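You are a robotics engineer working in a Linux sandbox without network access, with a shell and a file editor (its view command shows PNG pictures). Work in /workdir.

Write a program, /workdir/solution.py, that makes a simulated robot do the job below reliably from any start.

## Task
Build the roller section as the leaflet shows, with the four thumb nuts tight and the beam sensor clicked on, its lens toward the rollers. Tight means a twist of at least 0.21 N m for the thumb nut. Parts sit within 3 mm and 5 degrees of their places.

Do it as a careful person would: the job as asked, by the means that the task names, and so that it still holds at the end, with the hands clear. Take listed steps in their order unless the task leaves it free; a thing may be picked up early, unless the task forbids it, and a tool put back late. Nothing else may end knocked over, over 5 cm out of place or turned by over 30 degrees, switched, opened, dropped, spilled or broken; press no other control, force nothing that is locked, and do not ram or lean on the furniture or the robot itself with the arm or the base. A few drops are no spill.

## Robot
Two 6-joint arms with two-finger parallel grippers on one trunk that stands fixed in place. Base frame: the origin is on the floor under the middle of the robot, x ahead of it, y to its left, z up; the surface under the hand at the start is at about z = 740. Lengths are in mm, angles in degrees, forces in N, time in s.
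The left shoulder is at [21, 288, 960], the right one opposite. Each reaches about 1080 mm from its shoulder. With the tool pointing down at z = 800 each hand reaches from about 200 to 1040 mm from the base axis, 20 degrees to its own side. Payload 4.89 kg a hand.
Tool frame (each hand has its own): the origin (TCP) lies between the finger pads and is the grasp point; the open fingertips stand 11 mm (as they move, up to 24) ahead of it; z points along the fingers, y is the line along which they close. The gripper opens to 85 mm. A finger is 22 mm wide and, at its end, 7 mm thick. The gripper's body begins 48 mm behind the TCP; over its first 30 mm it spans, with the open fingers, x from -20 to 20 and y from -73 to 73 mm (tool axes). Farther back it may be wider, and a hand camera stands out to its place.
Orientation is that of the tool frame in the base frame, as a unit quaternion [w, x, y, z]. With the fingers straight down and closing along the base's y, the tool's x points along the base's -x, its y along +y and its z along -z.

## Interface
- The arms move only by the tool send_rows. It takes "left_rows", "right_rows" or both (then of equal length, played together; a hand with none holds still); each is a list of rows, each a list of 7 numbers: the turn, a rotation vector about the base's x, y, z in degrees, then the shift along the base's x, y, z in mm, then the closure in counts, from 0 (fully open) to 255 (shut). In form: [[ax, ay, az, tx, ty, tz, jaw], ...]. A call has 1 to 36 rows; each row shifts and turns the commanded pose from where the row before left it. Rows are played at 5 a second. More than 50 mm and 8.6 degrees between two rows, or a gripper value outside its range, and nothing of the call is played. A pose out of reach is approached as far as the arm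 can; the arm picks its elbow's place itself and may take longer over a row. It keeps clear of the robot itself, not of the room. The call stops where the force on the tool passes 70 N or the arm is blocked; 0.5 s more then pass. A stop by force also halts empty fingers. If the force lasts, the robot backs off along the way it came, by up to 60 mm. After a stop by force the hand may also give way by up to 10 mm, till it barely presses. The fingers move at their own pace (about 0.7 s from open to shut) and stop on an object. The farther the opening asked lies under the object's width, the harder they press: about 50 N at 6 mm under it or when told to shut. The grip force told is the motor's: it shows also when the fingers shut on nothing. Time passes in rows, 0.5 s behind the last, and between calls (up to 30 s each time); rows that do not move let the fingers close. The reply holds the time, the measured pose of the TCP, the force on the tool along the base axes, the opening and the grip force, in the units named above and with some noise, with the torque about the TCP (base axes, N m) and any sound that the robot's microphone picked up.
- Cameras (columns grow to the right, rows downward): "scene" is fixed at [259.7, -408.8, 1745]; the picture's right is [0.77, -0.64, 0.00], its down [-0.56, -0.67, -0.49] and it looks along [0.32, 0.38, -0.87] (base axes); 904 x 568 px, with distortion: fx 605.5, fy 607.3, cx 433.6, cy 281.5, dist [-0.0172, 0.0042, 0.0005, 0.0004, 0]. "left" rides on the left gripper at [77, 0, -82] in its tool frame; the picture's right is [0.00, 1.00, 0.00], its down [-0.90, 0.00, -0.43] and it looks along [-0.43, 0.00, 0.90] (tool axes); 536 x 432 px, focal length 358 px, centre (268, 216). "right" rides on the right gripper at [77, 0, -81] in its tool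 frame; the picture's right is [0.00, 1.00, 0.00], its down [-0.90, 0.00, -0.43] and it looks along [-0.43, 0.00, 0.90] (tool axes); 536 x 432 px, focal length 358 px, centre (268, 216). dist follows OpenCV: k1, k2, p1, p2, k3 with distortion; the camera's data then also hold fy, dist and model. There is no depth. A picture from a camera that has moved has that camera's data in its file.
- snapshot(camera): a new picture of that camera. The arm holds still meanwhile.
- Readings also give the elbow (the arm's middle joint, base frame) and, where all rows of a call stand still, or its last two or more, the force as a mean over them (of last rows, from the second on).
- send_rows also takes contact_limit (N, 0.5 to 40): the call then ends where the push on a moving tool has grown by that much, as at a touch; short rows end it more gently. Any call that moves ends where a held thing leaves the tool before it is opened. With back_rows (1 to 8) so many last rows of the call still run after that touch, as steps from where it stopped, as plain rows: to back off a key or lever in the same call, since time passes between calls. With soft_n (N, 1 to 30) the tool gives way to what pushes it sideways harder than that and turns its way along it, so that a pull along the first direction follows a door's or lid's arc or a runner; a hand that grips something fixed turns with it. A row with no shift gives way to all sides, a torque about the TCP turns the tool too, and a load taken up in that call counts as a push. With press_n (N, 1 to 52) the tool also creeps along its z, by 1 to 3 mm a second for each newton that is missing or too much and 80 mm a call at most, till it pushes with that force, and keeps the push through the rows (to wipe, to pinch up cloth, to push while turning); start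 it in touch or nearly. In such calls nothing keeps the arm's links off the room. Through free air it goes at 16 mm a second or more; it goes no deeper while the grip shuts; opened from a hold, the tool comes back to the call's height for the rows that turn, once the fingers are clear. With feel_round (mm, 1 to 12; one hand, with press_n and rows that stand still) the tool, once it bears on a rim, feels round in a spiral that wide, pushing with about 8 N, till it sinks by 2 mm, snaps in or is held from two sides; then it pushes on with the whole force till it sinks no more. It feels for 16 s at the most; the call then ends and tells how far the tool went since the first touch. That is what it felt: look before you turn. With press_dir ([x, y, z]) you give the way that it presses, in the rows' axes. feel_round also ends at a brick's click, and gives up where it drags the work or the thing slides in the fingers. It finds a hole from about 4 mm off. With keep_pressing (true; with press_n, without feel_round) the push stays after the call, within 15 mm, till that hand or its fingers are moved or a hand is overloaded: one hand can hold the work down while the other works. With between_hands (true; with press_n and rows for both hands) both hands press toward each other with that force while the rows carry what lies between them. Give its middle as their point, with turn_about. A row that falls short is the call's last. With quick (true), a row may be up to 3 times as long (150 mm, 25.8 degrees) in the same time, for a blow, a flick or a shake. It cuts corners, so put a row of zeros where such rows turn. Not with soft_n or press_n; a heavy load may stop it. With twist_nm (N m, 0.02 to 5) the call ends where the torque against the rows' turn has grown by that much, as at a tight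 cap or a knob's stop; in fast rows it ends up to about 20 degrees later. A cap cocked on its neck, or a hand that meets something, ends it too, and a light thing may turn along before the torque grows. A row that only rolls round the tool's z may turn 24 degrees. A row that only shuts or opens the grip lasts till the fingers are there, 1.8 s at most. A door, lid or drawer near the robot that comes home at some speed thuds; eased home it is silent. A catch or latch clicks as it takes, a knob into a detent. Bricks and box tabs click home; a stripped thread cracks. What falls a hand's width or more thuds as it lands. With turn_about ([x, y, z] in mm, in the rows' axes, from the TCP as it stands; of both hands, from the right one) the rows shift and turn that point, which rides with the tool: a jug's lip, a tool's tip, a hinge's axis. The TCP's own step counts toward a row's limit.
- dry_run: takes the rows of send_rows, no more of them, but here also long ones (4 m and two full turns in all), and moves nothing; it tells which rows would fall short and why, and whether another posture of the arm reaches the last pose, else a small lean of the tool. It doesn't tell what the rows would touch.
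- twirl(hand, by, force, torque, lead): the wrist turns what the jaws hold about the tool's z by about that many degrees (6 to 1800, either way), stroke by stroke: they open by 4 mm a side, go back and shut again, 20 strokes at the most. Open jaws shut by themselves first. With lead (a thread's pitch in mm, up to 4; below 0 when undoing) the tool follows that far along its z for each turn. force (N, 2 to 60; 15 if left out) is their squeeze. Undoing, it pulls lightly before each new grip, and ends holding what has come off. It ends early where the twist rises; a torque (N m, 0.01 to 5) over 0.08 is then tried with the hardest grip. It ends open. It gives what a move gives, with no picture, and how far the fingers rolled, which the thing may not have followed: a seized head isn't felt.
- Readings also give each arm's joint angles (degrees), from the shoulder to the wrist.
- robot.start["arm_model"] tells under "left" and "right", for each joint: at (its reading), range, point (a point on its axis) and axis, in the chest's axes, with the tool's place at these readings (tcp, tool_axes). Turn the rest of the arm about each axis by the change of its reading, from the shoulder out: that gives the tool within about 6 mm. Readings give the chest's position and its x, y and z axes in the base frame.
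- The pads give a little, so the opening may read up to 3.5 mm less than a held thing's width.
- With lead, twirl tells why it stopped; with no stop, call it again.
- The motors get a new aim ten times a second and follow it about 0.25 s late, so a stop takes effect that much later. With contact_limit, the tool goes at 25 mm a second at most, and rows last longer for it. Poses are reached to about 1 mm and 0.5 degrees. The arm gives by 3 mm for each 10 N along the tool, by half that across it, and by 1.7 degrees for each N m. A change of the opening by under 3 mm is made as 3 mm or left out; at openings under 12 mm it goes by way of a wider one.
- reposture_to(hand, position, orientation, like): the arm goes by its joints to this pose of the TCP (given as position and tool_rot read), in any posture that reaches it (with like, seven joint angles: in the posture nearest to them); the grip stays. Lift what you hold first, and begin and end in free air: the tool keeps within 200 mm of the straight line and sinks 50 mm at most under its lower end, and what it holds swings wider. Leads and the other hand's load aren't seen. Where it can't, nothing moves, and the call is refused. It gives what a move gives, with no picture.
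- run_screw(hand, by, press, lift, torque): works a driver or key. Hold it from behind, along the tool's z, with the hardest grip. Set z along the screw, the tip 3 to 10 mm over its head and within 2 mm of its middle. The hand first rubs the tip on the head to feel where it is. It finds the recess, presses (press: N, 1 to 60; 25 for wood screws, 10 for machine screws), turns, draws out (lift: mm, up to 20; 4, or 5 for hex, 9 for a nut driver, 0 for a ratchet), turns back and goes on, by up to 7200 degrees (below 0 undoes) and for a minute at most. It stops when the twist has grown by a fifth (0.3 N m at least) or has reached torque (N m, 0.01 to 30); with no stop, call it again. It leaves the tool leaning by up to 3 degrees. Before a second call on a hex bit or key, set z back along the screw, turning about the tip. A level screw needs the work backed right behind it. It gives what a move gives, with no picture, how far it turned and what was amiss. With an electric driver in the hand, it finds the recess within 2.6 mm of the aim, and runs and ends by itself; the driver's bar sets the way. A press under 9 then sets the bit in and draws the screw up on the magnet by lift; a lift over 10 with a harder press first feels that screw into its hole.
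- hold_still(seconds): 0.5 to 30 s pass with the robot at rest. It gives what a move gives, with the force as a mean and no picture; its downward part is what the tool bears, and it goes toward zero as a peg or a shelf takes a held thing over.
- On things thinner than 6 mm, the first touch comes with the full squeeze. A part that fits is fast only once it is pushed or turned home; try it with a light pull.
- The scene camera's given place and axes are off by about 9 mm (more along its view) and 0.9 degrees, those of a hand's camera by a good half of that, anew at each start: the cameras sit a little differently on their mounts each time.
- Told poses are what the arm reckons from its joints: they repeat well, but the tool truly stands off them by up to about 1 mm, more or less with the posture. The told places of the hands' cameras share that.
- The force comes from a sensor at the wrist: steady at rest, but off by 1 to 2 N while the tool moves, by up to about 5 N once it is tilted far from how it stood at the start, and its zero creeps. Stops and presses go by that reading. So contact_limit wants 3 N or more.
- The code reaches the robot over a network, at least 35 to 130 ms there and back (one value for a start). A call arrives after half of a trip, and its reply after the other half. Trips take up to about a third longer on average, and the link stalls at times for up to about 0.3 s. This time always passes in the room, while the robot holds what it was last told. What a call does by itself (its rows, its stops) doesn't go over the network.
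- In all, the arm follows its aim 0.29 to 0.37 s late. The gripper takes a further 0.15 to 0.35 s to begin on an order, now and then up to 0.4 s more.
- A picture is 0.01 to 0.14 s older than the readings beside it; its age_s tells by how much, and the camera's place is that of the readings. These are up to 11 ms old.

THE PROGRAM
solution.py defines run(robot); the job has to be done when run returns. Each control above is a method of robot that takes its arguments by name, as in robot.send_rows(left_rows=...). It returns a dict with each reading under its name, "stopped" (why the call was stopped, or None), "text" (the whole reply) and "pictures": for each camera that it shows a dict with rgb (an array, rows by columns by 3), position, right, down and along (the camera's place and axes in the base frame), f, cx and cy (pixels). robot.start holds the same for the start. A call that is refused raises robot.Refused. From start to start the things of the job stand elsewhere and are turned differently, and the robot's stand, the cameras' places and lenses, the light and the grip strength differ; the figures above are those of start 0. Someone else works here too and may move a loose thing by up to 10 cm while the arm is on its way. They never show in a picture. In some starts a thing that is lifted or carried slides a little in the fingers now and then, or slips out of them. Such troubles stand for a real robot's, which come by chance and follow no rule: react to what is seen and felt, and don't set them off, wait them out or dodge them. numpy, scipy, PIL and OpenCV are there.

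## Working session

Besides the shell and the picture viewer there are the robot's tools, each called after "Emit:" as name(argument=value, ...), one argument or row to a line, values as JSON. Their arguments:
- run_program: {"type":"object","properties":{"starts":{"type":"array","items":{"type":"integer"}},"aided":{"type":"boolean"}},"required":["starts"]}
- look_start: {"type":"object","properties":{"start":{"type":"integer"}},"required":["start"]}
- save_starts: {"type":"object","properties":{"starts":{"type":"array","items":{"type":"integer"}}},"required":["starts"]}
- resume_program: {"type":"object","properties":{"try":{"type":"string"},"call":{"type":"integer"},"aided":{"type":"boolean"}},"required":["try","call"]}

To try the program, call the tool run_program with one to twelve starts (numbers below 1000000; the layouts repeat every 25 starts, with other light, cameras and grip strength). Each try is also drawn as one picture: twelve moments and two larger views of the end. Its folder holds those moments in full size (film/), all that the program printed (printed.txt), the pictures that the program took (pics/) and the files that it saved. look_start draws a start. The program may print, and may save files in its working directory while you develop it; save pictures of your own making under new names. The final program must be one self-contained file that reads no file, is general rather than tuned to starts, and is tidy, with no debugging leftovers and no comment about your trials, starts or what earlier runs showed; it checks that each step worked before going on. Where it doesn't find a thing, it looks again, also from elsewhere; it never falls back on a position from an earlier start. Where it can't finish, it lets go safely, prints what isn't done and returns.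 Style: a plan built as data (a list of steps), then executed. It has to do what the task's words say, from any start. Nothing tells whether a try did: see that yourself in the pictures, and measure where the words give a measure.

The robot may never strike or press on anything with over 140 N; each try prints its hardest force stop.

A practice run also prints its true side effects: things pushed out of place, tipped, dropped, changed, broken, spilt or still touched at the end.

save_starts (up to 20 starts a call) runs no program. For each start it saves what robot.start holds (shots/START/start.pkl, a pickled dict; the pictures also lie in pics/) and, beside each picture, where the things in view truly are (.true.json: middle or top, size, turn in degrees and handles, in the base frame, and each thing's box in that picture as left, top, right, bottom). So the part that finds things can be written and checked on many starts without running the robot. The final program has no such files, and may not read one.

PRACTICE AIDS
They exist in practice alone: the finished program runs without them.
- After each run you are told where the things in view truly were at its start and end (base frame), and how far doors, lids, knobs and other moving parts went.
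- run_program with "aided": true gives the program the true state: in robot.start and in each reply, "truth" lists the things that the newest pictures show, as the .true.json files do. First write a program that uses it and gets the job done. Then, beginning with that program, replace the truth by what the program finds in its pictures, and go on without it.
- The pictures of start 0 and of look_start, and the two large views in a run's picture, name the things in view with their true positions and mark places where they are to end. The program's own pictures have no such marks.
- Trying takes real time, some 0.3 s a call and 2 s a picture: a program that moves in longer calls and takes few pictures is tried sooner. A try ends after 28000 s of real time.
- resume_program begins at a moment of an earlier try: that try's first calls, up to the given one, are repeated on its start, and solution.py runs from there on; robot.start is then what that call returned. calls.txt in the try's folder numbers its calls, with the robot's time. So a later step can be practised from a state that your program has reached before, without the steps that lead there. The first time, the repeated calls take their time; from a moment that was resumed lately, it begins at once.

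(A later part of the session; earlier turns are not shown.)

```bash
cd /workdir/dev; wc -l src/*.py; cat src/10_head.py src/20_shapes.py src/25_parts.py
```

```text
   77 src/10_head.py
  147 src/20_shapes.py
   73 src/25_parts.py
  224 src/30_view.py
  267 src/35_find.py
  179 src/40_hand.py
  279 src/50_plan.py
  145 src/60_cell.py
  268 src/70_work.py
  134 src/80_job.py
 1793 total
"""Builds the roller section of the leaflet with two arms and their hand cameras.

Lengths are in mm, angles in degrees, forces in N. A pose is a 4 x 4 matrix.
"""
import itertools
import math
from collections import namedtuple
from functools import cached_property, lru_cache

import cv2
import numpy as np
from scipy.spatial import cKDTree
from scipy.spatial.transform import Rotation

X, Y, Z = np.eye(3)


# ------------------------------------------------------------------------------------ poses

def pose(turn=None, at=(0, 0, 0)):
    result = np.eye(4)
    if turn is not None:
        result[:3, :3] = turn
    result[:3, 3] = at
    return result


def shift(x=0.0, y=0.0, z=0.0):
    return pose(at=(x, y, z))


def turn(axis, degrees=1.0):
    return pose(Rotation.from_rotvec(np.asarray(axis, float) * degrees, degrees=True).as_matrix())


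def inverse(p):
    return pose(p[:3, :3].T, -p[:3, :3].T @ p[:3, 3])


def apply(p, points):
    return np.asarray(points, float) @ p[:3, :3].T + p[:3, 3]


def moved(p, by):
    """The pose p shifted along the base axes."""
    return pose(p[:3, :3], p[:3, 3] + by)


def turn_vector(matrix):
    return Rotation.from_matrix(matrix[:3, :3]).as_rotvec(degrees=True)


def nudged(p, step):
    """The pose p shifted and turned along its own axes by six small amounts."""
    return p @ pose(turn(step[3:])[:3, :3], step[:3])


def offset(start, end):
    """The six amounts by which start has to be nudged to become end."""
    between = inverse(start) @ end
    return np.r_[between[:3, 3], turn_vector(between)]


def heading(vector):
    return math.degrees(math.atan2(vector[1], vector[0]))


def unit(vector):
    return vector / (np.linalg.norm(vector, axis=-1, keepdims=True) + 1e-12)


def flat(x, y, z, yaw):
    return shift(x, y, z) @ turn(Z, yaw)


def ramp(values, low, high):
    return np.clip((values - low) / (high - low), 0, 1)


# ------------------------------------------------------------------------------------ shapes

class Solid:
    """A convex prism: a counter-clockwise polygon in the plane across an axis, drawn along it."""

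    def __init__(self, polygon, axis, low, high, round_=False, edged=True):
        a, b, along = np.roll(np.eye(3), -(axis + 1), 0)
        polygon = np.asarray(polygon, float)
        ring = polygon[:, :1] * a + polygon[:, 1:] * b
        sides = unit(np.cross(np.roll(ring, -1, 0) - ring, along))
        self.planes = np.vstack([np.c_[sides, -(sides * ring).sum(1)], np.r_[-along, low], np.r_[along, -high]])
        self.corners = np.vstack([ring + low * along, ring + high * along])
        self.barrel = (ring.mean(0), along, np.linalg.norm(ring[0] - ring.mean(0)), low, high) if round_ else None
        self.edges = []
        for i, (p, q) in enumerate(zip(ring, np.roll(ring, -1, 0)) if edged else ()):
            self.edges += [(p + h * along, q + h * along, sides[i], s * along) for h, s in ((low, -1), (high, 1))]
            if not round_:
                self.edges.append((p + low * along, p + high * along, sides[i], sides[i - 1]))


def box(x, y, z, edged=True):
    return Solid([(x[0], y[0]), (x[1], y[0]), (x[1], y[1]), (x[0], y[1])], 2, *z, edged=edged)


def circle(middle, radius, count=20):
    angles = np.arange(count) * 2 * math.pi / count
    return np.asarray(middle, float) + radius * np.c_[np.cos(angles), np.sin(angles)]


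def cylinder(middle, radius, axis, low, high):
    return Solid(circle(middle, radius), axis, low, high, round_=True)


def mark(polygon, axis, level, facing):
    """The edges of a hole or a patch on a face."""
    a, b, along = np.roll(np.eye(3), -(axis + 1), 0)
    ring = np.asarray(polygon, float) @ np.array([a, b]) + level * along
    return [(p, q, facing * along, facing * along) for p, q in zip(ring, np.roll(ring, -1, 0))]


class Shape:
    """A union of solids, with points along its edges and points at which it shines."""

    def __init__(self, solids, marks=(), spacing=3.0, shiny=()):
        self.solids, self.spacing, self.shiny = solids, spacing, np.reshape(shiny, (-1, 3))
        self.corners = np.vstack([s.corners for s in solids])
        self.low, self.high = self.corners.min(0), self.corners.max(0)
        self.long = self.high[0] > 40
        self.spheres = [(s.corners.mean(0), np.linalg.norm(s.corners - s.corners.mean(0), axis=1).max())
                        for s in solids]
        rows = [self.dotted(*edge) for s in solids for edge in s.edges]
        dots = np.vstack(rows) if rows else np.zeros((0, 12))
        across = unit(dots[:, 6:9] - dots[:, 9:12])
        rise = unit(dots[:, 6:9] + dots[:, 9:12])
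        buried = np.any([self.depth(dots[:, :3] + 0.3 * way) > -0.02 for way in (across, -across, rise)], 0)
        self.dots = np.vstack([dots[~buried]] + [self.dotted(*edge) for edge in marks])

    def dotted(self, p, q, face, other_face):
        count = max(1, int(np.linalg.norm(q - p) / self.spacing))
        points = p + ((np.arange(count) + 0.5) / count)[:, None] * (q - p)
        return np.c_[points, np.tile(np.r_[unit(q - p), face, other_face], (count, 1))]

    def depth(self, points, within=np.inf):
        """How deep the points lie in the shape; outside, about minus their distance."""
        best = np.full(len(points), -min(within, 1e3))
        for solid, (middle, radius) in zip(self.solids, self.spheres):
            near = np.flatnonzero(((points - middle) ** 2).sum(1) < (radius + within) ** 2)
            if len(near):
                inside = -(points[near] @ solid.planes[:, :3].T + solid.planes[:, 3]).max(1)
                best[near] = np.maximum(best[near], inside)
        return best

    def hides(self, eye, points, shrink=0.25):
        """Which of the points cannot be seen from the eye."""
        hidden = np.zeros(len(points), bool)
        rays = points - eye
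        ways = unit(rays)
        for solid, (middle, radius) in zip(self.solids, self.spheres):
            to_middle = middle - eye
            near = np.flatnonzero(to_middle @ to_middle - (ways @ to_middle) ** 2 < (radius + abs(shrink)) ** 2)
            if len(near):
                slope = rays[near] @ solid.planes[:, :3].T + 1e-9
                meet = -(solid.planes[:, :3] @ eye + solid.planes[:, 3] + shrink) / slope
                enter = np.where(slope < 0, meet, 0).max(1)
                leave = np.where(slope > 0, meet, 1).min(1)
                hidden[near] |= enter < leave
        return hidden

    def outline(self, eye):
        """Visible edge points, their directions and, for those on a silhouette, the way out of it."""
        rows = [self.dots]
        for solid in self.solids:
            if solid.barrel and solid.edges:
                middle, along, radius, low, high = solid.barrel
                toward = eye - middle - along * ((eye - middle) @ along)
                share = radius / max(np.linalg.norm(toward), radius * 1.01)
                for side in (-1, 1):
                    out = share * unit(toward) + side * math.sqrt(1 - share ** 2) * np.cross(along, unit(toward))
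                    foot = middle + radius * out
                    rows.append(self.dotted(foot + low * along, foot + high * along,
                                            out + unit(toward), out - unit(toward)))
        dots = np.vstack(rows)
        facing = np.stack([((eye - dots[:, :3]) * dots[:, k:k + 3]).sum(1) > 0 for k in (6, 9)])
        dots, rim = dots[facing.any(0)], (facing.sum(0) == 1)[facing.any(0)]
        seen = ~self.hides(eye, dots[:, :3])
        return dots[seen, :3], dots[seen, 3:6], ((dots[:, 6:9] + dots[:, 9:12]) * rim[:, None])[seen]


FIXTURES = ('frame', 'tray', 'leaflet')


class Body:
    """A shape at a pose."""

    def __init__(self, kind, at, shape=None):
        self.kind, self.pose, self.shape = kind, at, shape or SHAPES[kind]
        self.loose, self.trust = kind not in FIXTURES, 1.0

    @property
    def at(self):
        return self.pose[:3, 3]

    @property
    def radius(self):
        """How far the body extends from its origin, as seen from above."""
        return np.linalg.norm(self.shape.corners @ self.pose[:2, :3].T, axis=1).max()

    def hides(self, eye, points, shrink=0.25):
        back = inverse(self.pose)
        return self.shape.hides(apply(back, eye), apply(back, points), shrink)

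    def draw_top(self, heights, corner, cell=1.0):
        """Raises a map of heights, whose first cell lies at corner, to the body's top."""
        back = inverse(self.pose)
        for solid in self.shape.solids:
            spots = (apply(self.pose, solid.corners)[:, :2] - corner) / cell
            i, j = np.maximum(np.ceil(spots.min(0)), 0).astype(int)
            k, m = np.minimum(np.floor(spots.max(0)) + 1, heights.shape).astype(int)
            if i < k and j < m:
                x, y = corner[0] + cell * np.arange(i, k)[:, None], corner[1] + cell * np.arange(j, m)
                top, bottom = np.inf, -np.inf
                for a, b, c, d in solid.planes @ back:
                    level = -(a * x + b * y + d) / (c if abs(c) > 1e-6 else 1e-6)
                    top, bottom = (top, np.maximum(bottom, level)) if c < -1e-6 else (np.minimum(top, level), bottom)
                np.maximum(heights[i:k, j:m], np.where(top > bottom, top, -np.inf), out=heights[i:k, j:m])


# ------------------------------------------------------------------------------------ the parts
# The frame's x runs from the sensor's end to the end stop, its y toward the sensor's side, and
# its origin lies on the table. Every other part has its origin in its middle and x along itself.

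TABLE = 740.0
SLOTS = [-147.0 + 42 * i for i in range(8)]
SIDE_Y, SIDE_TOP, SLOT_FLOOR = 84.5, 46.0, 32.0
STUD_X, STUD_TOP = 126.0, 97.4
STOP_X, STOP_FLOOR = 174.0, 16.0
PEG_X, PEG_TOP = -177.0, 58.0
LENS = [(0, 13, 6), (0, 13, 9), (-3, 13, 7), (3, 13, 7)]


def frame_shape():
    solids = []
    gaps = [(x - 4.3, x + 4.3) for x in SLOTS] + [(STOP_X - 3.45, STOP_X + 3.45)]
    ends = [-190] + [x for gap in gaps for x in gap] + [190]
    for y in (-SIDE_Y, SIDE_Y):
        across = (y - 8, y + 8)
        solids.append(box((-190, 190), across, (4, STOP_FLOOR)))
        solids.append(box((-190, gaps[-1][0]), across, (STOP_FLOOR, SLOT_FLOOR)))
        for a, b in zip(ends[::2], ends[1::2]):
            cut_a, cut_b = (2 if abs(x) < 190 else 0.01 for x in (a, b))
            tooth = [(STOP_FLOOR, a), (SIDE_TOP - cut_a, a), (SIDE_TOP, a + cut_a),
                     (SIDE_TOP, b - cut_b), (SIDE_TOP - cut_b, b), (STOP_FLOOR, b)]
            solids.append(Solid(tooth, 1, *across))
        solids += [cylinder((x, y), radius, 2, *z) for x in (-STUD_X, STUD_X)
                   for radius, z in ((3, (SIDE_TOP, STUD_TOP - 1.5)), (2.1, (STUD_TOP - 1.5, STUD_TOP)))]
    solids += [box((x - 15, x + 15), (8 - SIDE_Y, SIDE_Y - 8), (4, 12)) for x in (-160, 0, 160)]
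    solids.append(box((PEG_X - 4, PEG_X + 4), (SIDE_Y - 4, SIDE_Y + 4), (SIDE_TOP, PEG_TOP)))
    return Shape(solids, spacing=4.0)


def roller_shape():
    steps = ((12.5, 71.3), (10.4, 75), (4, 88.5))
    return Shape([cylinder((0, 0), radius, 0, -half, half) for radius, half in steps], spacing=2.0,
                 shiny=[(side * x, 0, 0) for x in (80, 82, 84, 86) for side in (-1, 1)])


def holes(level):
    return [edge for x in (-STUD_X, STUD_X) for edge in mark(circle((x, 0), 3.8), 2, level, 1)]


def nut_shape():
    corners = circle((0, 0), 1, 16) * np.tile([12.4, 14.0], 8)[:, None]
    lobes = [Solid(corners[(i + np.array([0, 1, 2, 8, 9, 10])) % 16], 2, -3.3, 7) for i in (0, 2, 4, 6)]
    hub = Solid(circle((0, 0), 7, 8), 2, -8, -3.3, edged=False)
    brass = mark(circle((0, 0), 5.15), 2, 8, 1) + mark(circle((0, 0), 2.9), 2, 8, 1)
    return Shape(lobes + [hub], brass, spacing=1.5, shiny=[(x, y, 8) for x, y in circle((0, 0), 4, 8)])


def sensor_shape():
    socket = mark([(-4.3, -4.3), (4.3, -4.3), (4.3, 4.3), (-4.3, 4.3)], 2, -19.5, -1)
    return Shape([box((-10.5, 10.5), (-12.5, 12.5), (-19.5, 19.5))], socket, spacing=1.5)


ROLLER_CAPS = Shape([box(x, (-9, 9), (0, 1)) for x in ((-76, -71.5), (71.5, 76))])
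ROLLER_GLEAM = Shape([box((-70, 70), (-6, 6), (0, 1))])
SHAPES = {
    'frame': frame_shape(),
    'lane roller': roller_shape(),
    'brake roller': roller_shape(),
    'keeper bar': Shape([box((-160, 160), (-8, 8), (-4, 4))], holes(4)),
    'guide rail': Shape([box((-160, 160), (-8, 8), (0, 14))]
                        + [box((x - 12, x + 12), (-8, 8), (-14, 0)) for x in (-STUD_X, STUD_X)], holes(14)),
    'thumb nut': nut_shape(),
    'end stop': Shape([box((-74, 74), (-9, 9), (-27.5, 27.5)), box((-91, 91), (-3, 3), (-27.5, 16))]),
    'beam sensor': sensor_shape(),
    'tray': Shape([box((-90, 90), (-100, 100), (0, 4.5))] + [box(x, (-100, 100), (4.5, 28)) for x in ((-90, -78), (78, 90))]),
    'leaflet': Shape([Solid([(0, 0), (187, 0), (146, 258)], 0, -210, 210)], spacing=8.0),
}
```

```bash
cd /workdir/dev; cat src/30_view.py src/35_find.py
```

```text
# ------------------------------------------------------------------------------------ pictures

def tip_lead(width):
    """How far the fingertips stand ahead of the TCP at an opening."""
    return float(np.interp(width, (0, 16, 30, 45, 60, 72, 86), (24.0, 23.9, 23.2, 21.5, 18.7, 15.6, 11.0)))


def finger_shadow(width):
    """Boxes in the tool frame that cover all of the gripper that its own camera sees."""
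    inner, tip = width / 2, tip_lead(width)
    solids = []
    for side in (-1, 1):
        for half_x, thickness, z in ((11, 8, (-40, 0)), (9, 16, (-45, -12)), (20, 60, (-90, -38))):
            y = sorted((side * inner, side * (inner + thickness)))
            solids.append(box((-half_x, half_x), y, (tip + z[0], tip + z[1]), edged=False))
    return Shape(solids)


# How much a pixel looks like a kind of thing. Its light is 1 and its two tints are 0 on the bare bench.
LOOKS = {
    'bench': lambda light, red, gold: ramp(light, 0.62, 0.75) * ramp(-np.maximum(abs(red), abs(gold)), -0.09, -0.05),
    'frame': lambda light, red, gold: ramp(-red - gold, 0.27, 0.4),
    'tray': lambda light, red, gold: ramp(gold, 0.04, 0.1) * ramp(-gold, -0.4, -0.3) * ramp(-red, -0.3, -0.2),
    'leaflet': lambda light, red, gold: ramp(0.3 * (light - 1) - red - gold, 0.04, 0.14) * ramp(light, 0.8, 0.95),
    'lane roller': lambda light, red, gold: (ramp(-red - gold, 0.04, 0.12) * ramp(red + gold, -0.45, -0.33)
                                             * ramp(light, 0.5, 0.7)),
    'brake roller': lambda light, red, gold: ramp(red, 0.15, 0.3) * ramp(gold, 0.04, 0.11) * ramp(-gold, -0.4, -0.3),
    'keeper bar': lambda light, red, gold: (ramp(0.3 * (light - 1) - red - gold, 0.06, 0.18) * ramp(light, 0.8, 1)
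                                            * ramp(red + gold, -0.4, -0.3)),
    'guide rail': lambda light, red, gold: ramp(gold - 0.8 * red, 0.1, 0.22) * ramp(red, -0.25, -0.15),
    'thumb nut': lambda light, red, gold: (np.maximum(ramp(-red - gold, -0.02, 0.05), ramp(-light, -0.45, -0.3))
                                           * ramp(-light, -1.0, -0.8) * ramp(-abs(red + gold + 0.1), -0.35, -0.22)),
    'black': lambda light, red, gold: cv2.GaussianBlur(ramp(-light, -0.55, -0.25), (0, 0), 1),
    'end stop': lambda light, red, gold: ramp(red, 0.25, 0.45) * ramp(-gold, -0.14, -0.07),
    'beam sensor': lambda light, red, gold: ramp(-red, 0.16, 0.3) * ramp(gold, -0.12, -0.03),
}


def picture_layer(method):
    """A property that is kept for the few views used last, since it is as large as a picture."""
    return property(lru_cache(6)(method))


class View:
    """A picture of a hand camera. The camera's pose is the tool's, followed by the hand's mount."""

    def __init__(self, picture, tool, width, hand):
        self.rgb = picture['rgb']
        self.f, self.centre = picture['f'], np.array([picture['cx'], picture['cy']]) - 0.5
        self.size = np.array(self.rgb.shape[1::-1])
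        self.tool, self.hand = tool, hand
        self.fingers = Body('fingers', tool, finger_shadow(width))

    @property
    def camera(self):
        return self.tool @ self.hand.mount

    @property
    def eye(self):
        return self.camera[:3, 3]

    def project(self, points):
        local = apply(inverse(self.camera), points)
        return self.f * local[..., :2] / np.maximum(local[..., 2:], 1.0) + self.centre

    def bench_spots(self):
        """Where the rays through the picture's blocks of 4 x 4 pixels meet the bench."""
        pixels = np.stack(np.meshgrid(*(np.arange(1.5, size, 4) for size in self.size)), -1)
        rays = np.dstack([(pixels - self.centre) / self.f, np.ones(pixels.shape[:2])]) @ self.camera[:3, :3].T
        return self.eye + rays * ((TABLE - self.eye[2]) / np.minimum(rays[..., 2:], -1e-3))

    @cached_property
    def uncovered(self):
        """1 where the fingers are not in the way, else 0."""
        mask = np.ones(self.size[::-1], np.uint8)
        for solid in self.fingers.shape.solids:
            corners = self.project(apply(self.tool, solid.corners)).clip(-1e4, 1e4)
            cv2.fillConvexPoly(mask, cv2.convexHull(corners.astype(np.int32)), 0)
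        return cv2.erode(mask, np.ones((13, 13), np.uint8))

    @cached_property
    def bench_colour(self):
        spots, colours = self.bench_spots(), self.smooth[2::4, 2::4]
        r, g, b = np.moveaxis(colours + 1, 2, 0)
        bench = (self.uncovered[2::4, 2::4] > 0) & (abs(spots[..., 0] - 820) < 320) & (abs(spots[..., 1]) < 620)
        beige = bench & (abs(r / g - 1.13) < 0.17) & (abs(b / g - 0.84) < 0.14) & (g > 60)
        return np.median(colours[beige if beige.sum() > 100 else g > 0], 0)

    def steepness(self):
        """A weight for each pixel that falls off quickly as its ray leaves the vertical."""
        weights = unit(self.bench_spots() - self.eye)[..., 2].astype(np.float32) ** 12
        return cv2.resize(weights, tuple(self.size)) * self.uncovered

    @picture_layer
    def smooth(self):
        return cv2.GaussianBlur(self.rgb.astype(np.float32), (0, 0), 0.7)

    @picture_layer
    def tints(self):
        """Light, red over green and green over blue, all against the colour of the bench."""
        r, g, b = (layer / level for layer, level in zip(cv2.split(self.smooth), self.bench_colour))
        most = np.maximum(np.maximum(r, g), b) + 0.08
        return (r + g + b) / 3, (r - g) / most, (g - b) / most

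    @picture_layer
    def grain(self):
        """The direction of the picture's edges, as cosine and sine of twice their angle; 0 where it is plain."""
        root = np.sqrt(self.smooth + 10)
        x, y = (cv2.Sobel(root, -1, *order, scale=1 / 8) for order in ((1, 0), (0, 1)))
        xx, xy, yy = (sum(cv2.split(a * b)) for a, b in ((x, x), (x, y), (y, y)))
        return np.dstack([xx - yy, 2 * xy]) / (xx + yy + 0.4)[..., None]

    @lru_cache(6)
    def likeness(self, kind):
        return cv2.morphologyEx(LOOKS[kind](*self.tints), cv2.MORPH_CLOSE, np.ones((3, 3), np.uint8))

    def shows(self, points, others=(), border=4):
        pixels = self.project(points)
        seen = ((pixels >= border) & (pixels < self.size - 1 - border)).all(1)
        for body, grow in [(self.fingers, 2.0)] + [(other, 1.0) for other in others if other.kind != 'tray']:
            which = np.flatnonzero(seen)
            seen[which] = ~body.hides(self.eye, points[which], -grow)
        return seen


def sample(image, pixels):
    pixels = pixels.astype(np.float32)
    return cv2.remap(image, pixels[..., 0], pixels[..., 1], cv2.INTER_LINEAR, borderMode=cv2.BORDER_REPLICATE)


class Edges:
    """Points along those edges of a body that a picture should show, to be sought in it.

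    Slope tells by how many pixels each moves across its edge per mm. The three ways of seeking
    set by how many pixels it misses the picture's edge, and how clear that edge is (0 to 1).
    """

    def __init__(self, view, body, others=()):
        local, ways, outs = body.shape.outline(apply(inverse(body.pose), view.eye))
        points = apply(body.pose, local)
        pixels = view.project(points)
        along = view.project(apply(body.pose, local + 0.1 * ways)) - pixels
        keep = view.shows(points, others) & (np.linalg.norm(along, axis=1) > 0.02)
        self.view, self.body = view, body
        self.local, self.ways, self.points, self.pixels = local[keep], ways[keep], points[keep], pixels[keep]
        self.outs, self.along = outs[keep] @ body.pose[:3, :3].T, unit(along[keep])
        self.across = self.along[:, ::-1] * (-1, 1)
        moves = [(view.project(self.points + 0.1 * axis) - self.pixels) / 0.1 for axis in (X, Y, Z)]
        self.slope = np.stack([(move * self.across).sum(1) for move in moves], 1)
        self.miss, self.weight = np.zeros((2, keep.sum()))
        self.counted = np.ones(keep.sum(), bool)
        doubled = (self.along @ (1, 1j)) ** 2
        self.lengthwise = np.abs(self.ways[:, 0]) > 0.7 if body.shape.long else (doubled * doubled.sum().conj()).real > 0

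    def seek(self, image, reach, strength_of, clear):
        if not self.counted.any():
            return self
        steps = np.arange(-reach - 1.0, reach + 1.01, 0.5)
        lines = self.pixels[:, None] + steps[None, :, None] * self.across[:, None]
        profile = sum(sample(image, lines + s * self.along[:, None]) for s in (-1, 0, 1)) / 3
        strength = strength_of(profile[:, 2:] - profile[:, :-2]) / clear
        peak = (strength[:, 1:-1] >= strength[:, :-2]) & (strength[:, 1:-1] > strength[:, 2:])
        merit = np.minimum(strength[:, 1:-1], 3) * peak * np.exp(-0.8 * (steps[2:-2] / reach) ** 2)
        best = merit.argmax(1) + 1
        before, top, after = (strength[np.arange(len(best)), best + k] for k in (-1, 0, 1))
        self.miss = steps[best + 1] + 0.25 * np.clip((before - after) / (before - 2 * top + after - 1e-9), -1, 1)
        self.weight = np.clip(top - 0.25, 0, 1) * (merit.max(1) > 0) * self.counted
        return self

    def by_colour(self, reach):
        """Seeks the silhouette where the body's colour ends."""
        outward = np.sign((self.slope * self.outs).sum(1))
        self.counted = outward != 0
        return self.seek(self.view.likeness(self.body.kind), reach, lambda change: -change * outward[:, None], 0.12)

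    def by_contrast(self, reach):
        """Seeks the nearest clear edge. Edges that blur into a neighbour are left out."""
        i, j = cKDTree(self.pixels).query_pairs(5.0, output_type='ndarray').T
        gap = np.abs(((self.pixels[i] - self.pixels[j]) * self.across[i]).sum(1))
        close = (gap > 0.6) & (gap < 2.4) & (np.abs((self.along[i] * self.along[j]).sum(1)) > 0.97)
        self.counted[i[close]] = self.counted[j[close]] = False
        return self.seek(self.view.smooth, reach, lambda change: np.linalg.norm(change, axis=2), 16.0)

    def ends(self):
        """For each end of a long body, or for all of a small one: its edge points and its shiny points."""
        shape = self.body.shape
        for end in (-1, 1) if shape.long else (0,):
            group, shiny = (end * points[:, 0] >= 0.76 * abs(end) * shape.high[0] for points in (self.local, shape.shiny))
            if group.sum() > 15:
                yield group, shape.shiny[shiny]

    def by_pattern(self, reach):
        """Seeks the pattern of each end as a whole."""
        shifts = np.array(list(itertools.product(range(-reach, reach + 1), repeat=2)))
        for group, shiny in self.ends():
            fits = self.agreement(group, shifts)
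            spots = self.view.project(apply(self.body.pose, shiny))
            dullness = ramp(-sample(self.view.tints[0], spots[:, None] + shifts), -1.0, -0.5).mean(0)
            best = (fits - 0.2 * dullness - 0.05 * ((shifts / reach) ** 2).sum(1)).argmax()
            self.miss[group], self.weight[group] = self.across[group] @ shifts[best], ramp(fits[best], 0.1, 0.4)
        return self

    def agreement(self, group, shifts):
        """How well the picture's edges run along those of a group of points, at each shift."""
        u, v = self.across[group].T
        grain = sample(self.view.grain, self.pixels[group, None] + shifts)
        fits = (grain * np.c_[u * u - v * v, 2 * u * v][:, None]).sum(2)
        lengthwise = self.lengthwise[group]
        return sum(fits[part].sum(0) / (part.sum() + 1) for part in (lengthwise, ~lengthwise)) / 2

    def equations(self, axes, softness):
        """Weighted rows that tie a nudge of the pose 'axes' to the misses."""
        slope, arm = self.slope @ axes[:3, :3], apply(inverse(axes), self.points)
        weight = np.sqrt(self.weight / (1 + (self.miss / softness) ** 2))
        return np.c_[slope, np.radians(np.cross(arm, slope))] * weight[:, None], self.miss * weight


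def rounds(way, *reaches):
    return tuple((way, reach) for reach in reaches)


FINE = rounds(Edges.by_contrast, 3, 2, 2)


# ------------------------------------------------------------------------------------ finding things

BENCH, COARSE_CELL = np.array([(380.0, -760.0), (1240.0, 760.0)]), 5

# A stance is a way to rest on the bench: a pose, and how far a thing may be off it along and
# about the base axes, if it lies along x.
LYING, LEANING = np.array([10, 10, 0.5, 0.2, 0.2, 30]), np.array([10, 10, 6, 0.01, 4, 10])
ROLLER_STANCES = [(shift(z=17), LEANING), (shift(z=12.5), LYING), (shift(z=24), LYING), (shift(z=20.5), LEANING / 2)]
SENSOR_STANCES = [(shift(z=11) @ turn(Y, 90), LYING), (shift(z=20), LYING),
                  (shift(z=13) @ turn(Y, 90) @ turn(Z, 90), LYING)]

# Per kind: how many there are, their stances, the level and the headings at which they are
# sought, and the rounds by which a fit closes in from a first guess.
Search = namedtuple('Search', 'count stances level yaws coarse')
BY_COLOUR, BY_PATTERN = rounds(Edges.by_colour, 16, 10, 6, 4), rounds(Edges.by_pattern, 14, 8, 4)
SEARCH = {
    'frame': Search(1, [(shift(), LYING)], 25, (0, 180), BY_COLOUR),
    'keeper bar': Search(2, [(shift(z=4), LYING)], 6, (0, 180), BY_COLOUR[1:]),
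    'guide rail': Search(2, [(shift(z=14), LYING)], 22, (0, 180), BY_COLOUR),
    'end stop': Search(1, [(shift(z=28), LYING)], 28, (0, 180), rounds(Edges.by_colour, 30, 22) + BY_COLOUR),
    'beam sensor': Search(1, SENSOR_STANCES, 11, (0, 180), BY_COLOUR),
    'leaflet': Search(1, [(shift(), LYING)], 1, (-135, -45), BY_COLOUR),
    'thumb nut': Search(4, [(shift(z=8), LYING)], 13, (0, 1), BY_PATTERN[1:]),
    'brake roller': Search(1, ROLLER_STANCES, 17, (0, 180), BY_PATTERN),
    'lane roller': Search(7, ROLLER_STANCES, 17, (0, 180), BY_PATTERN),
    'tray': Search(2, [(shift(), LYING), (turn(Z, 90), LYING)], 10, (0, 180), BY_COLOUR),
}
PARTS = [kind for kind in SEARCH if kind not in FIXTURES]
LIKELY, BELIEVED, SURE = 0.33, 0.38, 0.52

# Bare steel has no colour of its own. Per cue: a look, where a roller shows it, how high, and a weight.
LANE_CUES = (('lane roller', SHAPES['lane roller'], 3, 0.5), ('black', ROLLER_CAPS, 6, 1.0),
             ('keeper bar', ROLLER_GLEAM, 7, 1.0))


def chart(views, kind, level, area, cell):
    """A map, on a level, of how much each spot looks like the kind. Steep looks count most."""
    size = tuple(int(n) for n in np.subtract(area[1], area[0])[::-1] / cell)
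    to_base = np.array([[0, cell, area[0][0]], [cell, 0, area[0][1]], [0, 0, level], [0, 0, 1]])
    total, weight = np.zeros((2, size[1], size[0]), np.float32)
    for view in views:
        lens = np.array([[view.f, 0, view.centre[0]], [0, view.f, view.centre[1]], [0, 0, 1]])
        warp = lens @ inverse(view.camera)[:3] @ to_base
        steepness = view.steepness()
        for layer, image in ((total, view.likeness(kind) * steepness), (weight, steepness)):
            layer += cv2.warpPerspective(image, warp, size, flags=cv2.INTER_LINEAR | cv2.WARP_INVERSE_MAP)
    return (total + 0.3e-3) / (weight + 1e-3)


def stencil(body, level, cell):
    """Weights that are positive on the body, as seen from above, and negative around it.

    What stands high above the level is left out, for it shifts with the viewpoint.
    """
    def distance_to(cells):
        return cv2.distanceTransform((~cells).astype(np.uint8), cv2.DIST_L2, 3) * cell / 3

    half = int((body.radius + 14) / cell)
    heights = np.full((6 * half + 3,) * 2, -np.inf)
    body.draw_top(heights, np.full(2, -(half + 1 / 3) * cell), cell / 3)
    inside = np.isfinite(heights) & (heights < level + 60)
    around = (distance_to(np.isfinite(heights)) > 3) & (distance_to(inside) < 11)
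    weights = inside / inside.sum() - around / around.sum()
    return 9 * cv2.resize(weights, (2 * half + 1,) * 2, interpolation=cv2.INTER_AREA).astype(np.float32)


def turned(weights, yaw):
    return cv2.warpAffine(weights, cv2.getRotationMatrix2D((len(weights) // 2,) * 2, yaw, 1), weights.shape)


def covered(bodies, size, area, cell):
    """The cells of a map that the bodies cover."""
    heights = np.full(size, -np.inf)
    for body in bodies:
        body.draw_top(heights, area[0], cell)
    return np.isfinite(heights)


def spot(views, kind, known, area):
    """Guesses, the best first, of where on the bench a thing of the kind lies."""
    search = SEARCH[kind]
    model = Body(kind, search.stances[0][0])
    cell = 1.5 if model.radius < 40 else 2.5
    taken = [body for body in known if body.kind not in ('frame', 'tray')]
    cues = []
    for look, shape, rise, weight in LANE_CUES if kind == 'lane roller' else [(kind, model.shape, 0, 1.0)]:
        looks = chart(views, look, TABLE + search.level + rise, area, cell)
        looks[covered(taken, looks.shape, area, cell) & (look != 'black')] = 0.3
        cues.append((looks, weight * stencil(Body(kind, model.pose, shape), search.level, cell)))
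    best, best_yaw = np.zeros((2, *looks.shape), np.float32)
    for yaw in np.arange(*search.yaws, min(15.0, math.degrees(6 / model.radius))):
        score = sum(cv2.filter2D(looks, -1, turned(weights, yaw)) for looks, weights in cues)
        best_yaw[score > best] = yaw
        np.maximum(best, score, out=best)
    while best.max() > 0.2:
        peak = np.unravel_index(best.argmax(), best.shape)
        place = flat(*(area[0] + cell * np.array(peak)), TABLE, best_yaw[peak])
        yield place
        taken = covered([Body(kind, place @ model.pose)], best.shape, area, cell)
        taken[peak] = True
        best[cv2.dilate(taken.astype(np.uint8), np.ones((5, 5), np.uint8)) > 0] = 0


def fit(body, views, leeway, others=(), schedule=FINE):
    """Moves the body till its edges lie on those in the pictures.

    Leeway tells how far it may be off at first, along and about its own axes.
    """
    first, stiffness = body.pose, 1 / np.square(leeway)
    for way, reach in schedule:
        matrix, pull = np.diag(stiffness), -stiffness * offset(first, body.pose)
        for view in views:
            rows, misses = way(Edges(view, body, others), reach).equations(body.pose, reach / 4)
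            matrix, pull = matrix + rows.T @ rows / 4, pull + rows.T @ misses / 4
        body.pose = nudged(body.pose, np.linalg.solve(matrix, pull))


def in_own_axes(leeway, rest):
    """The leeway along and about the axes of a body that is turned by rest."""
    return (np.reshape(leeway, (2, 3)) @ np.abs(rest[:3, :3]).round()).ravel()


def belief(body, views, others=()):
    """How well the pictures bear out the body's edges and the pattern of its ends (0 to 1)."""
    hits, counts = np.zeros((2, 3))
    for view in views:
        edges = Edges(view, body, others).by_contrast(2)
        good = edges.weight * (np.abs(edges.miss) < 0.6 + 0.5 * np.linalg.norm(edges.slope, axis=1))
        for i, group in enumerate((edges.lengthwise, ~edges.lengthwise)):
            hits[i], counts[i] = hits[i] + good[group].sum(), counts[i] + edges.counted[group].sum()
        for group, _ in edges.ends():
            hits[2] += edges.agreement(group, np.zeros((1, 2)))[0] * group.sum()
            counts[2] += group.sum()
    along, across, pattern = hits / (counts + 3)
    return float(math.sqrt(along * across) + pattern) / 2 if counts[2] else math.sqrt(along * across)


def support(body, views, others=()):
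    """The share of the body's visible edges that the pictures show, or None if hardly any are visible."""
    hits = []
    for view in views:
        edges = Edges(view, body, others).by_contrast(2)
        hits += list((edges.weight * (np.abs(edges.miss) < 0.8 + 0.3 * np.linalg.norm(edges.slope, axis=1)))[edges.counted])
    return float(np.mean(hits)) if len(hits) > 20 else None


def best_views(body, views, count=3):
    """The pictures that show most of the body, from near by and from above."""
    points = apply(body.pose, body.shape.corners)
    worth = np.array([view.shows(points).mean() * unit(view.eye - body.at)[2] ** 2 / np.linalg.norm(view.eye - body.at)
                      for view in views])
    return [views[i] for i in np.argsort(-worth)[:count] if worth[i] > 0.3 * worth.max()]


def near(body, bodies, within=20.0):
    return [other for other in bodies
            if other is not body and np.linalg.norm(other.at - body.at) < body.radius + other.radius + within]


def clash(body, other):
    """Whether two bodies would stand in each other."""
    inner = np.outer(np.linspace(-0.8, 0.8, 17), body.shape.high * X) + (body.shape.low + body.shape.high) / 2
    if 'tray' in (body.kind, other.kind):
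        return not (body.loose or other.loose) and np.linalg.norm(body.at - other.at) < 170
    return (other.shape.depth(apply(inverse(other.pose) @ body.pose, inner), 0) > 0).mean() > 0.1


def best_stance(kind, place, views, known):
    """The body that explains a guess best."""
    tries = []
    for rest, leeway in SEARCH[kind].stances:
        body = Body(kind, place @ rest)
        own, others = best_views(body, views), near(body, known)
        fit(body, own, in_own_axes(leeway, rest), others, SEARCH[kind].coarse + FINE)
        body.trust = belief(body, own, others) - 0.005 * leeway[2]
        tries.append(body)
        if tries[0].trust < 0.1 and kind.endswith('roller'):
            break
    return max(tries, key=lambda body: body.trust)


def find(views, kind, count, known, least=BELIEVED, area=BENCH):
    """Up to count things of the kind that the pictures show, besides the known bodies."""
    guesses, found = [], []
    for place in itertools.islice(spot(views, kind, known, area), count + (16 if kind == 'lane roller' else 6)):
        for slide in (0, -18, 18) if kind.endswith('roller') else (0,):
            guesses.append(best_stance(kind, place @ shift(slide), views, known))
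            if guesses[-1].trust > SURE or guesses[-1].trust < 0.15 and not slide:
                break
        found = []
        for body in sorted(guesses, key=lambda guess: -guess.trust):
            if body.trust > least and not any(clash(body, other) for other in near(body, known + found)):
                found.append(body)
        if len(found) >= count and found[count - 1].trust > SURE:
            break
    return found[:count]


def right_way_round(frame, views):
    """The frame's pose, turned end for end if the peg and the deep slots show it so."""
    def agreement(at):
        hits = []
        for view in views:
            edges = Edges(view, Body('frame', at)).by_contrast(2)
            telling = (np.abs(np.abs(edges.local[:, 0]) - STOP_X) < 8) & (edges.local[:, 2] > STOP_FLOOR + 1)
            hits += list((edges.weight * (np.abs(edges.miss) < 1))[telling])
        return np.mean(hits or [0])
    return max((frame.pose, frame.pose @ turn(Z, 180)), key=agreement)


def lens_evidence(sensor, views):
    """Above 0 if the pictures show red where a pose of the sensor puts its lens, below 0 if they do not."""
    total, spots = 0.0, apply(sensor, LENS)
    for view in views:
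        toward = view.eye - spots.mean(0)
        size = sensor[:3, 1] @ toward * view.f / (toward @ toward)
        if size > 0.25 and view.shows(spots).all():
            total += (size - 0.2) * (2 * ramp(sample(view.tints[1], view.project(spots)[None]), 0.1, 0.3).mean() - 1)
    return total


def orient(sensor, views):
    """Turns the sensor, a plain box but for its lens, to have that where the pictures show it."""
    flips = ((shift(), 0.1), (turn(X, 180), 0.05), (turn(Y, 180), 0), (turn(Z, 180), 0))
    sensor.pose = sensor.pose @ max(flips, key=lambda flip: lens_evidence(sensor.pose @ flip[0], views) + flip[1])[0]


def bench_top(views, bodies, cell=COARSE_CELL):
    """A map of the cells where the bench top is bare, or would be without the loose bodies."""
    bare = (chart(views, 'bench', TABLE, BENCH, cell) > 0.7).astype(np.uint8)
    labels = cv2.connectedComponents(cv2.morphologyEx(bare, cv2.MORPH_OPEN, np.ones((5, 5))))[1]
    middle = labels[:, labels.shape[1] // 6:-labels.shape[1] // 6]
    top = np.isin(labels, middle[middle > 0])
    rows, columns = np.flatnonzero(top.mean(1) > 0.2), np.flatnonzero(top.mean(0) > 0.4)
    under = covered([body for body in bodies if body.loose], top.shape, BENCH, cell).astype(np.uint8)
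    result = np.zeros_like(under)
    window = np.s_[rows[0]:rows[-1], columns[0]:columns[-1]]
    result[window] = (top | cv2.dilate(under, np.ones((9, 9), np.uint8)))[window]
    return cv2.morphologyEx(result, cv2.MORPH_CLOSE, np.ones((3, 3)))


def calibrate(hand, views, frame):
    """Finds how the hand's camera really sits, from pictures of the frame taken from many sides.

    The unknowns are the frame's pose, the camera's mount and a little play of the arm at each picture.
    """
    told, standing = [view.tool for view in views], frame.pose
    count = 12 + 6 * len(views)
    for way, reach in rounds(Edges.by_colour, 20, 14, 10, 7, 5, 4) + rounds(Edges.by_contrast, 3, 3, 2, 2, 2):
        play = np.repeat((0.05, 0.01) if reach > 3 else (0.3, 0.03), 3)
        leeway = np.r_[30, 30, 0.03, 0.01, 0.01, 30, 5, 5, 5, 0.6, 0.6, 0.6, np.tile(play, len(views))]
        strayed = [offset(standing, frame.pose), offset(MOUNT, hand.mount)]
        strayed += [offset(tool, view.tool) for tool, view in zip(told, views)]
        matrix, pull = np.diag(leeway ** -2), -np.concatenate(strayed) / leeway ** 2
        for i, view in enumerate(views):
            edges = way(Edges(view, frame), reach)
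            (own, misses), (mount, _), (arm, _) = (edges.equations(axes, reach / 4)
                                                   for axes in (frame.pose, view.camera, view.tool))
            rows = np.zeros((len(misses), count))
            rows[:, :12], rows[:, 12 + 6 * i:18 + 6 * i] = np.c_[own, -mount], -arm
            matrix, pull = matrix + rows.T @ rows, pull + rows.T @ misses
        steps = np.linalg.solve(matrix, pull).reshape(-1, 6)
        frame.pose, hand.mount = nudged(frame.pose, steps[0]), nudged(hand.mount, steps[1])
        for view, step in zip(views, steps[2:]):
            view.tool = nudged(view.tool, step)
```

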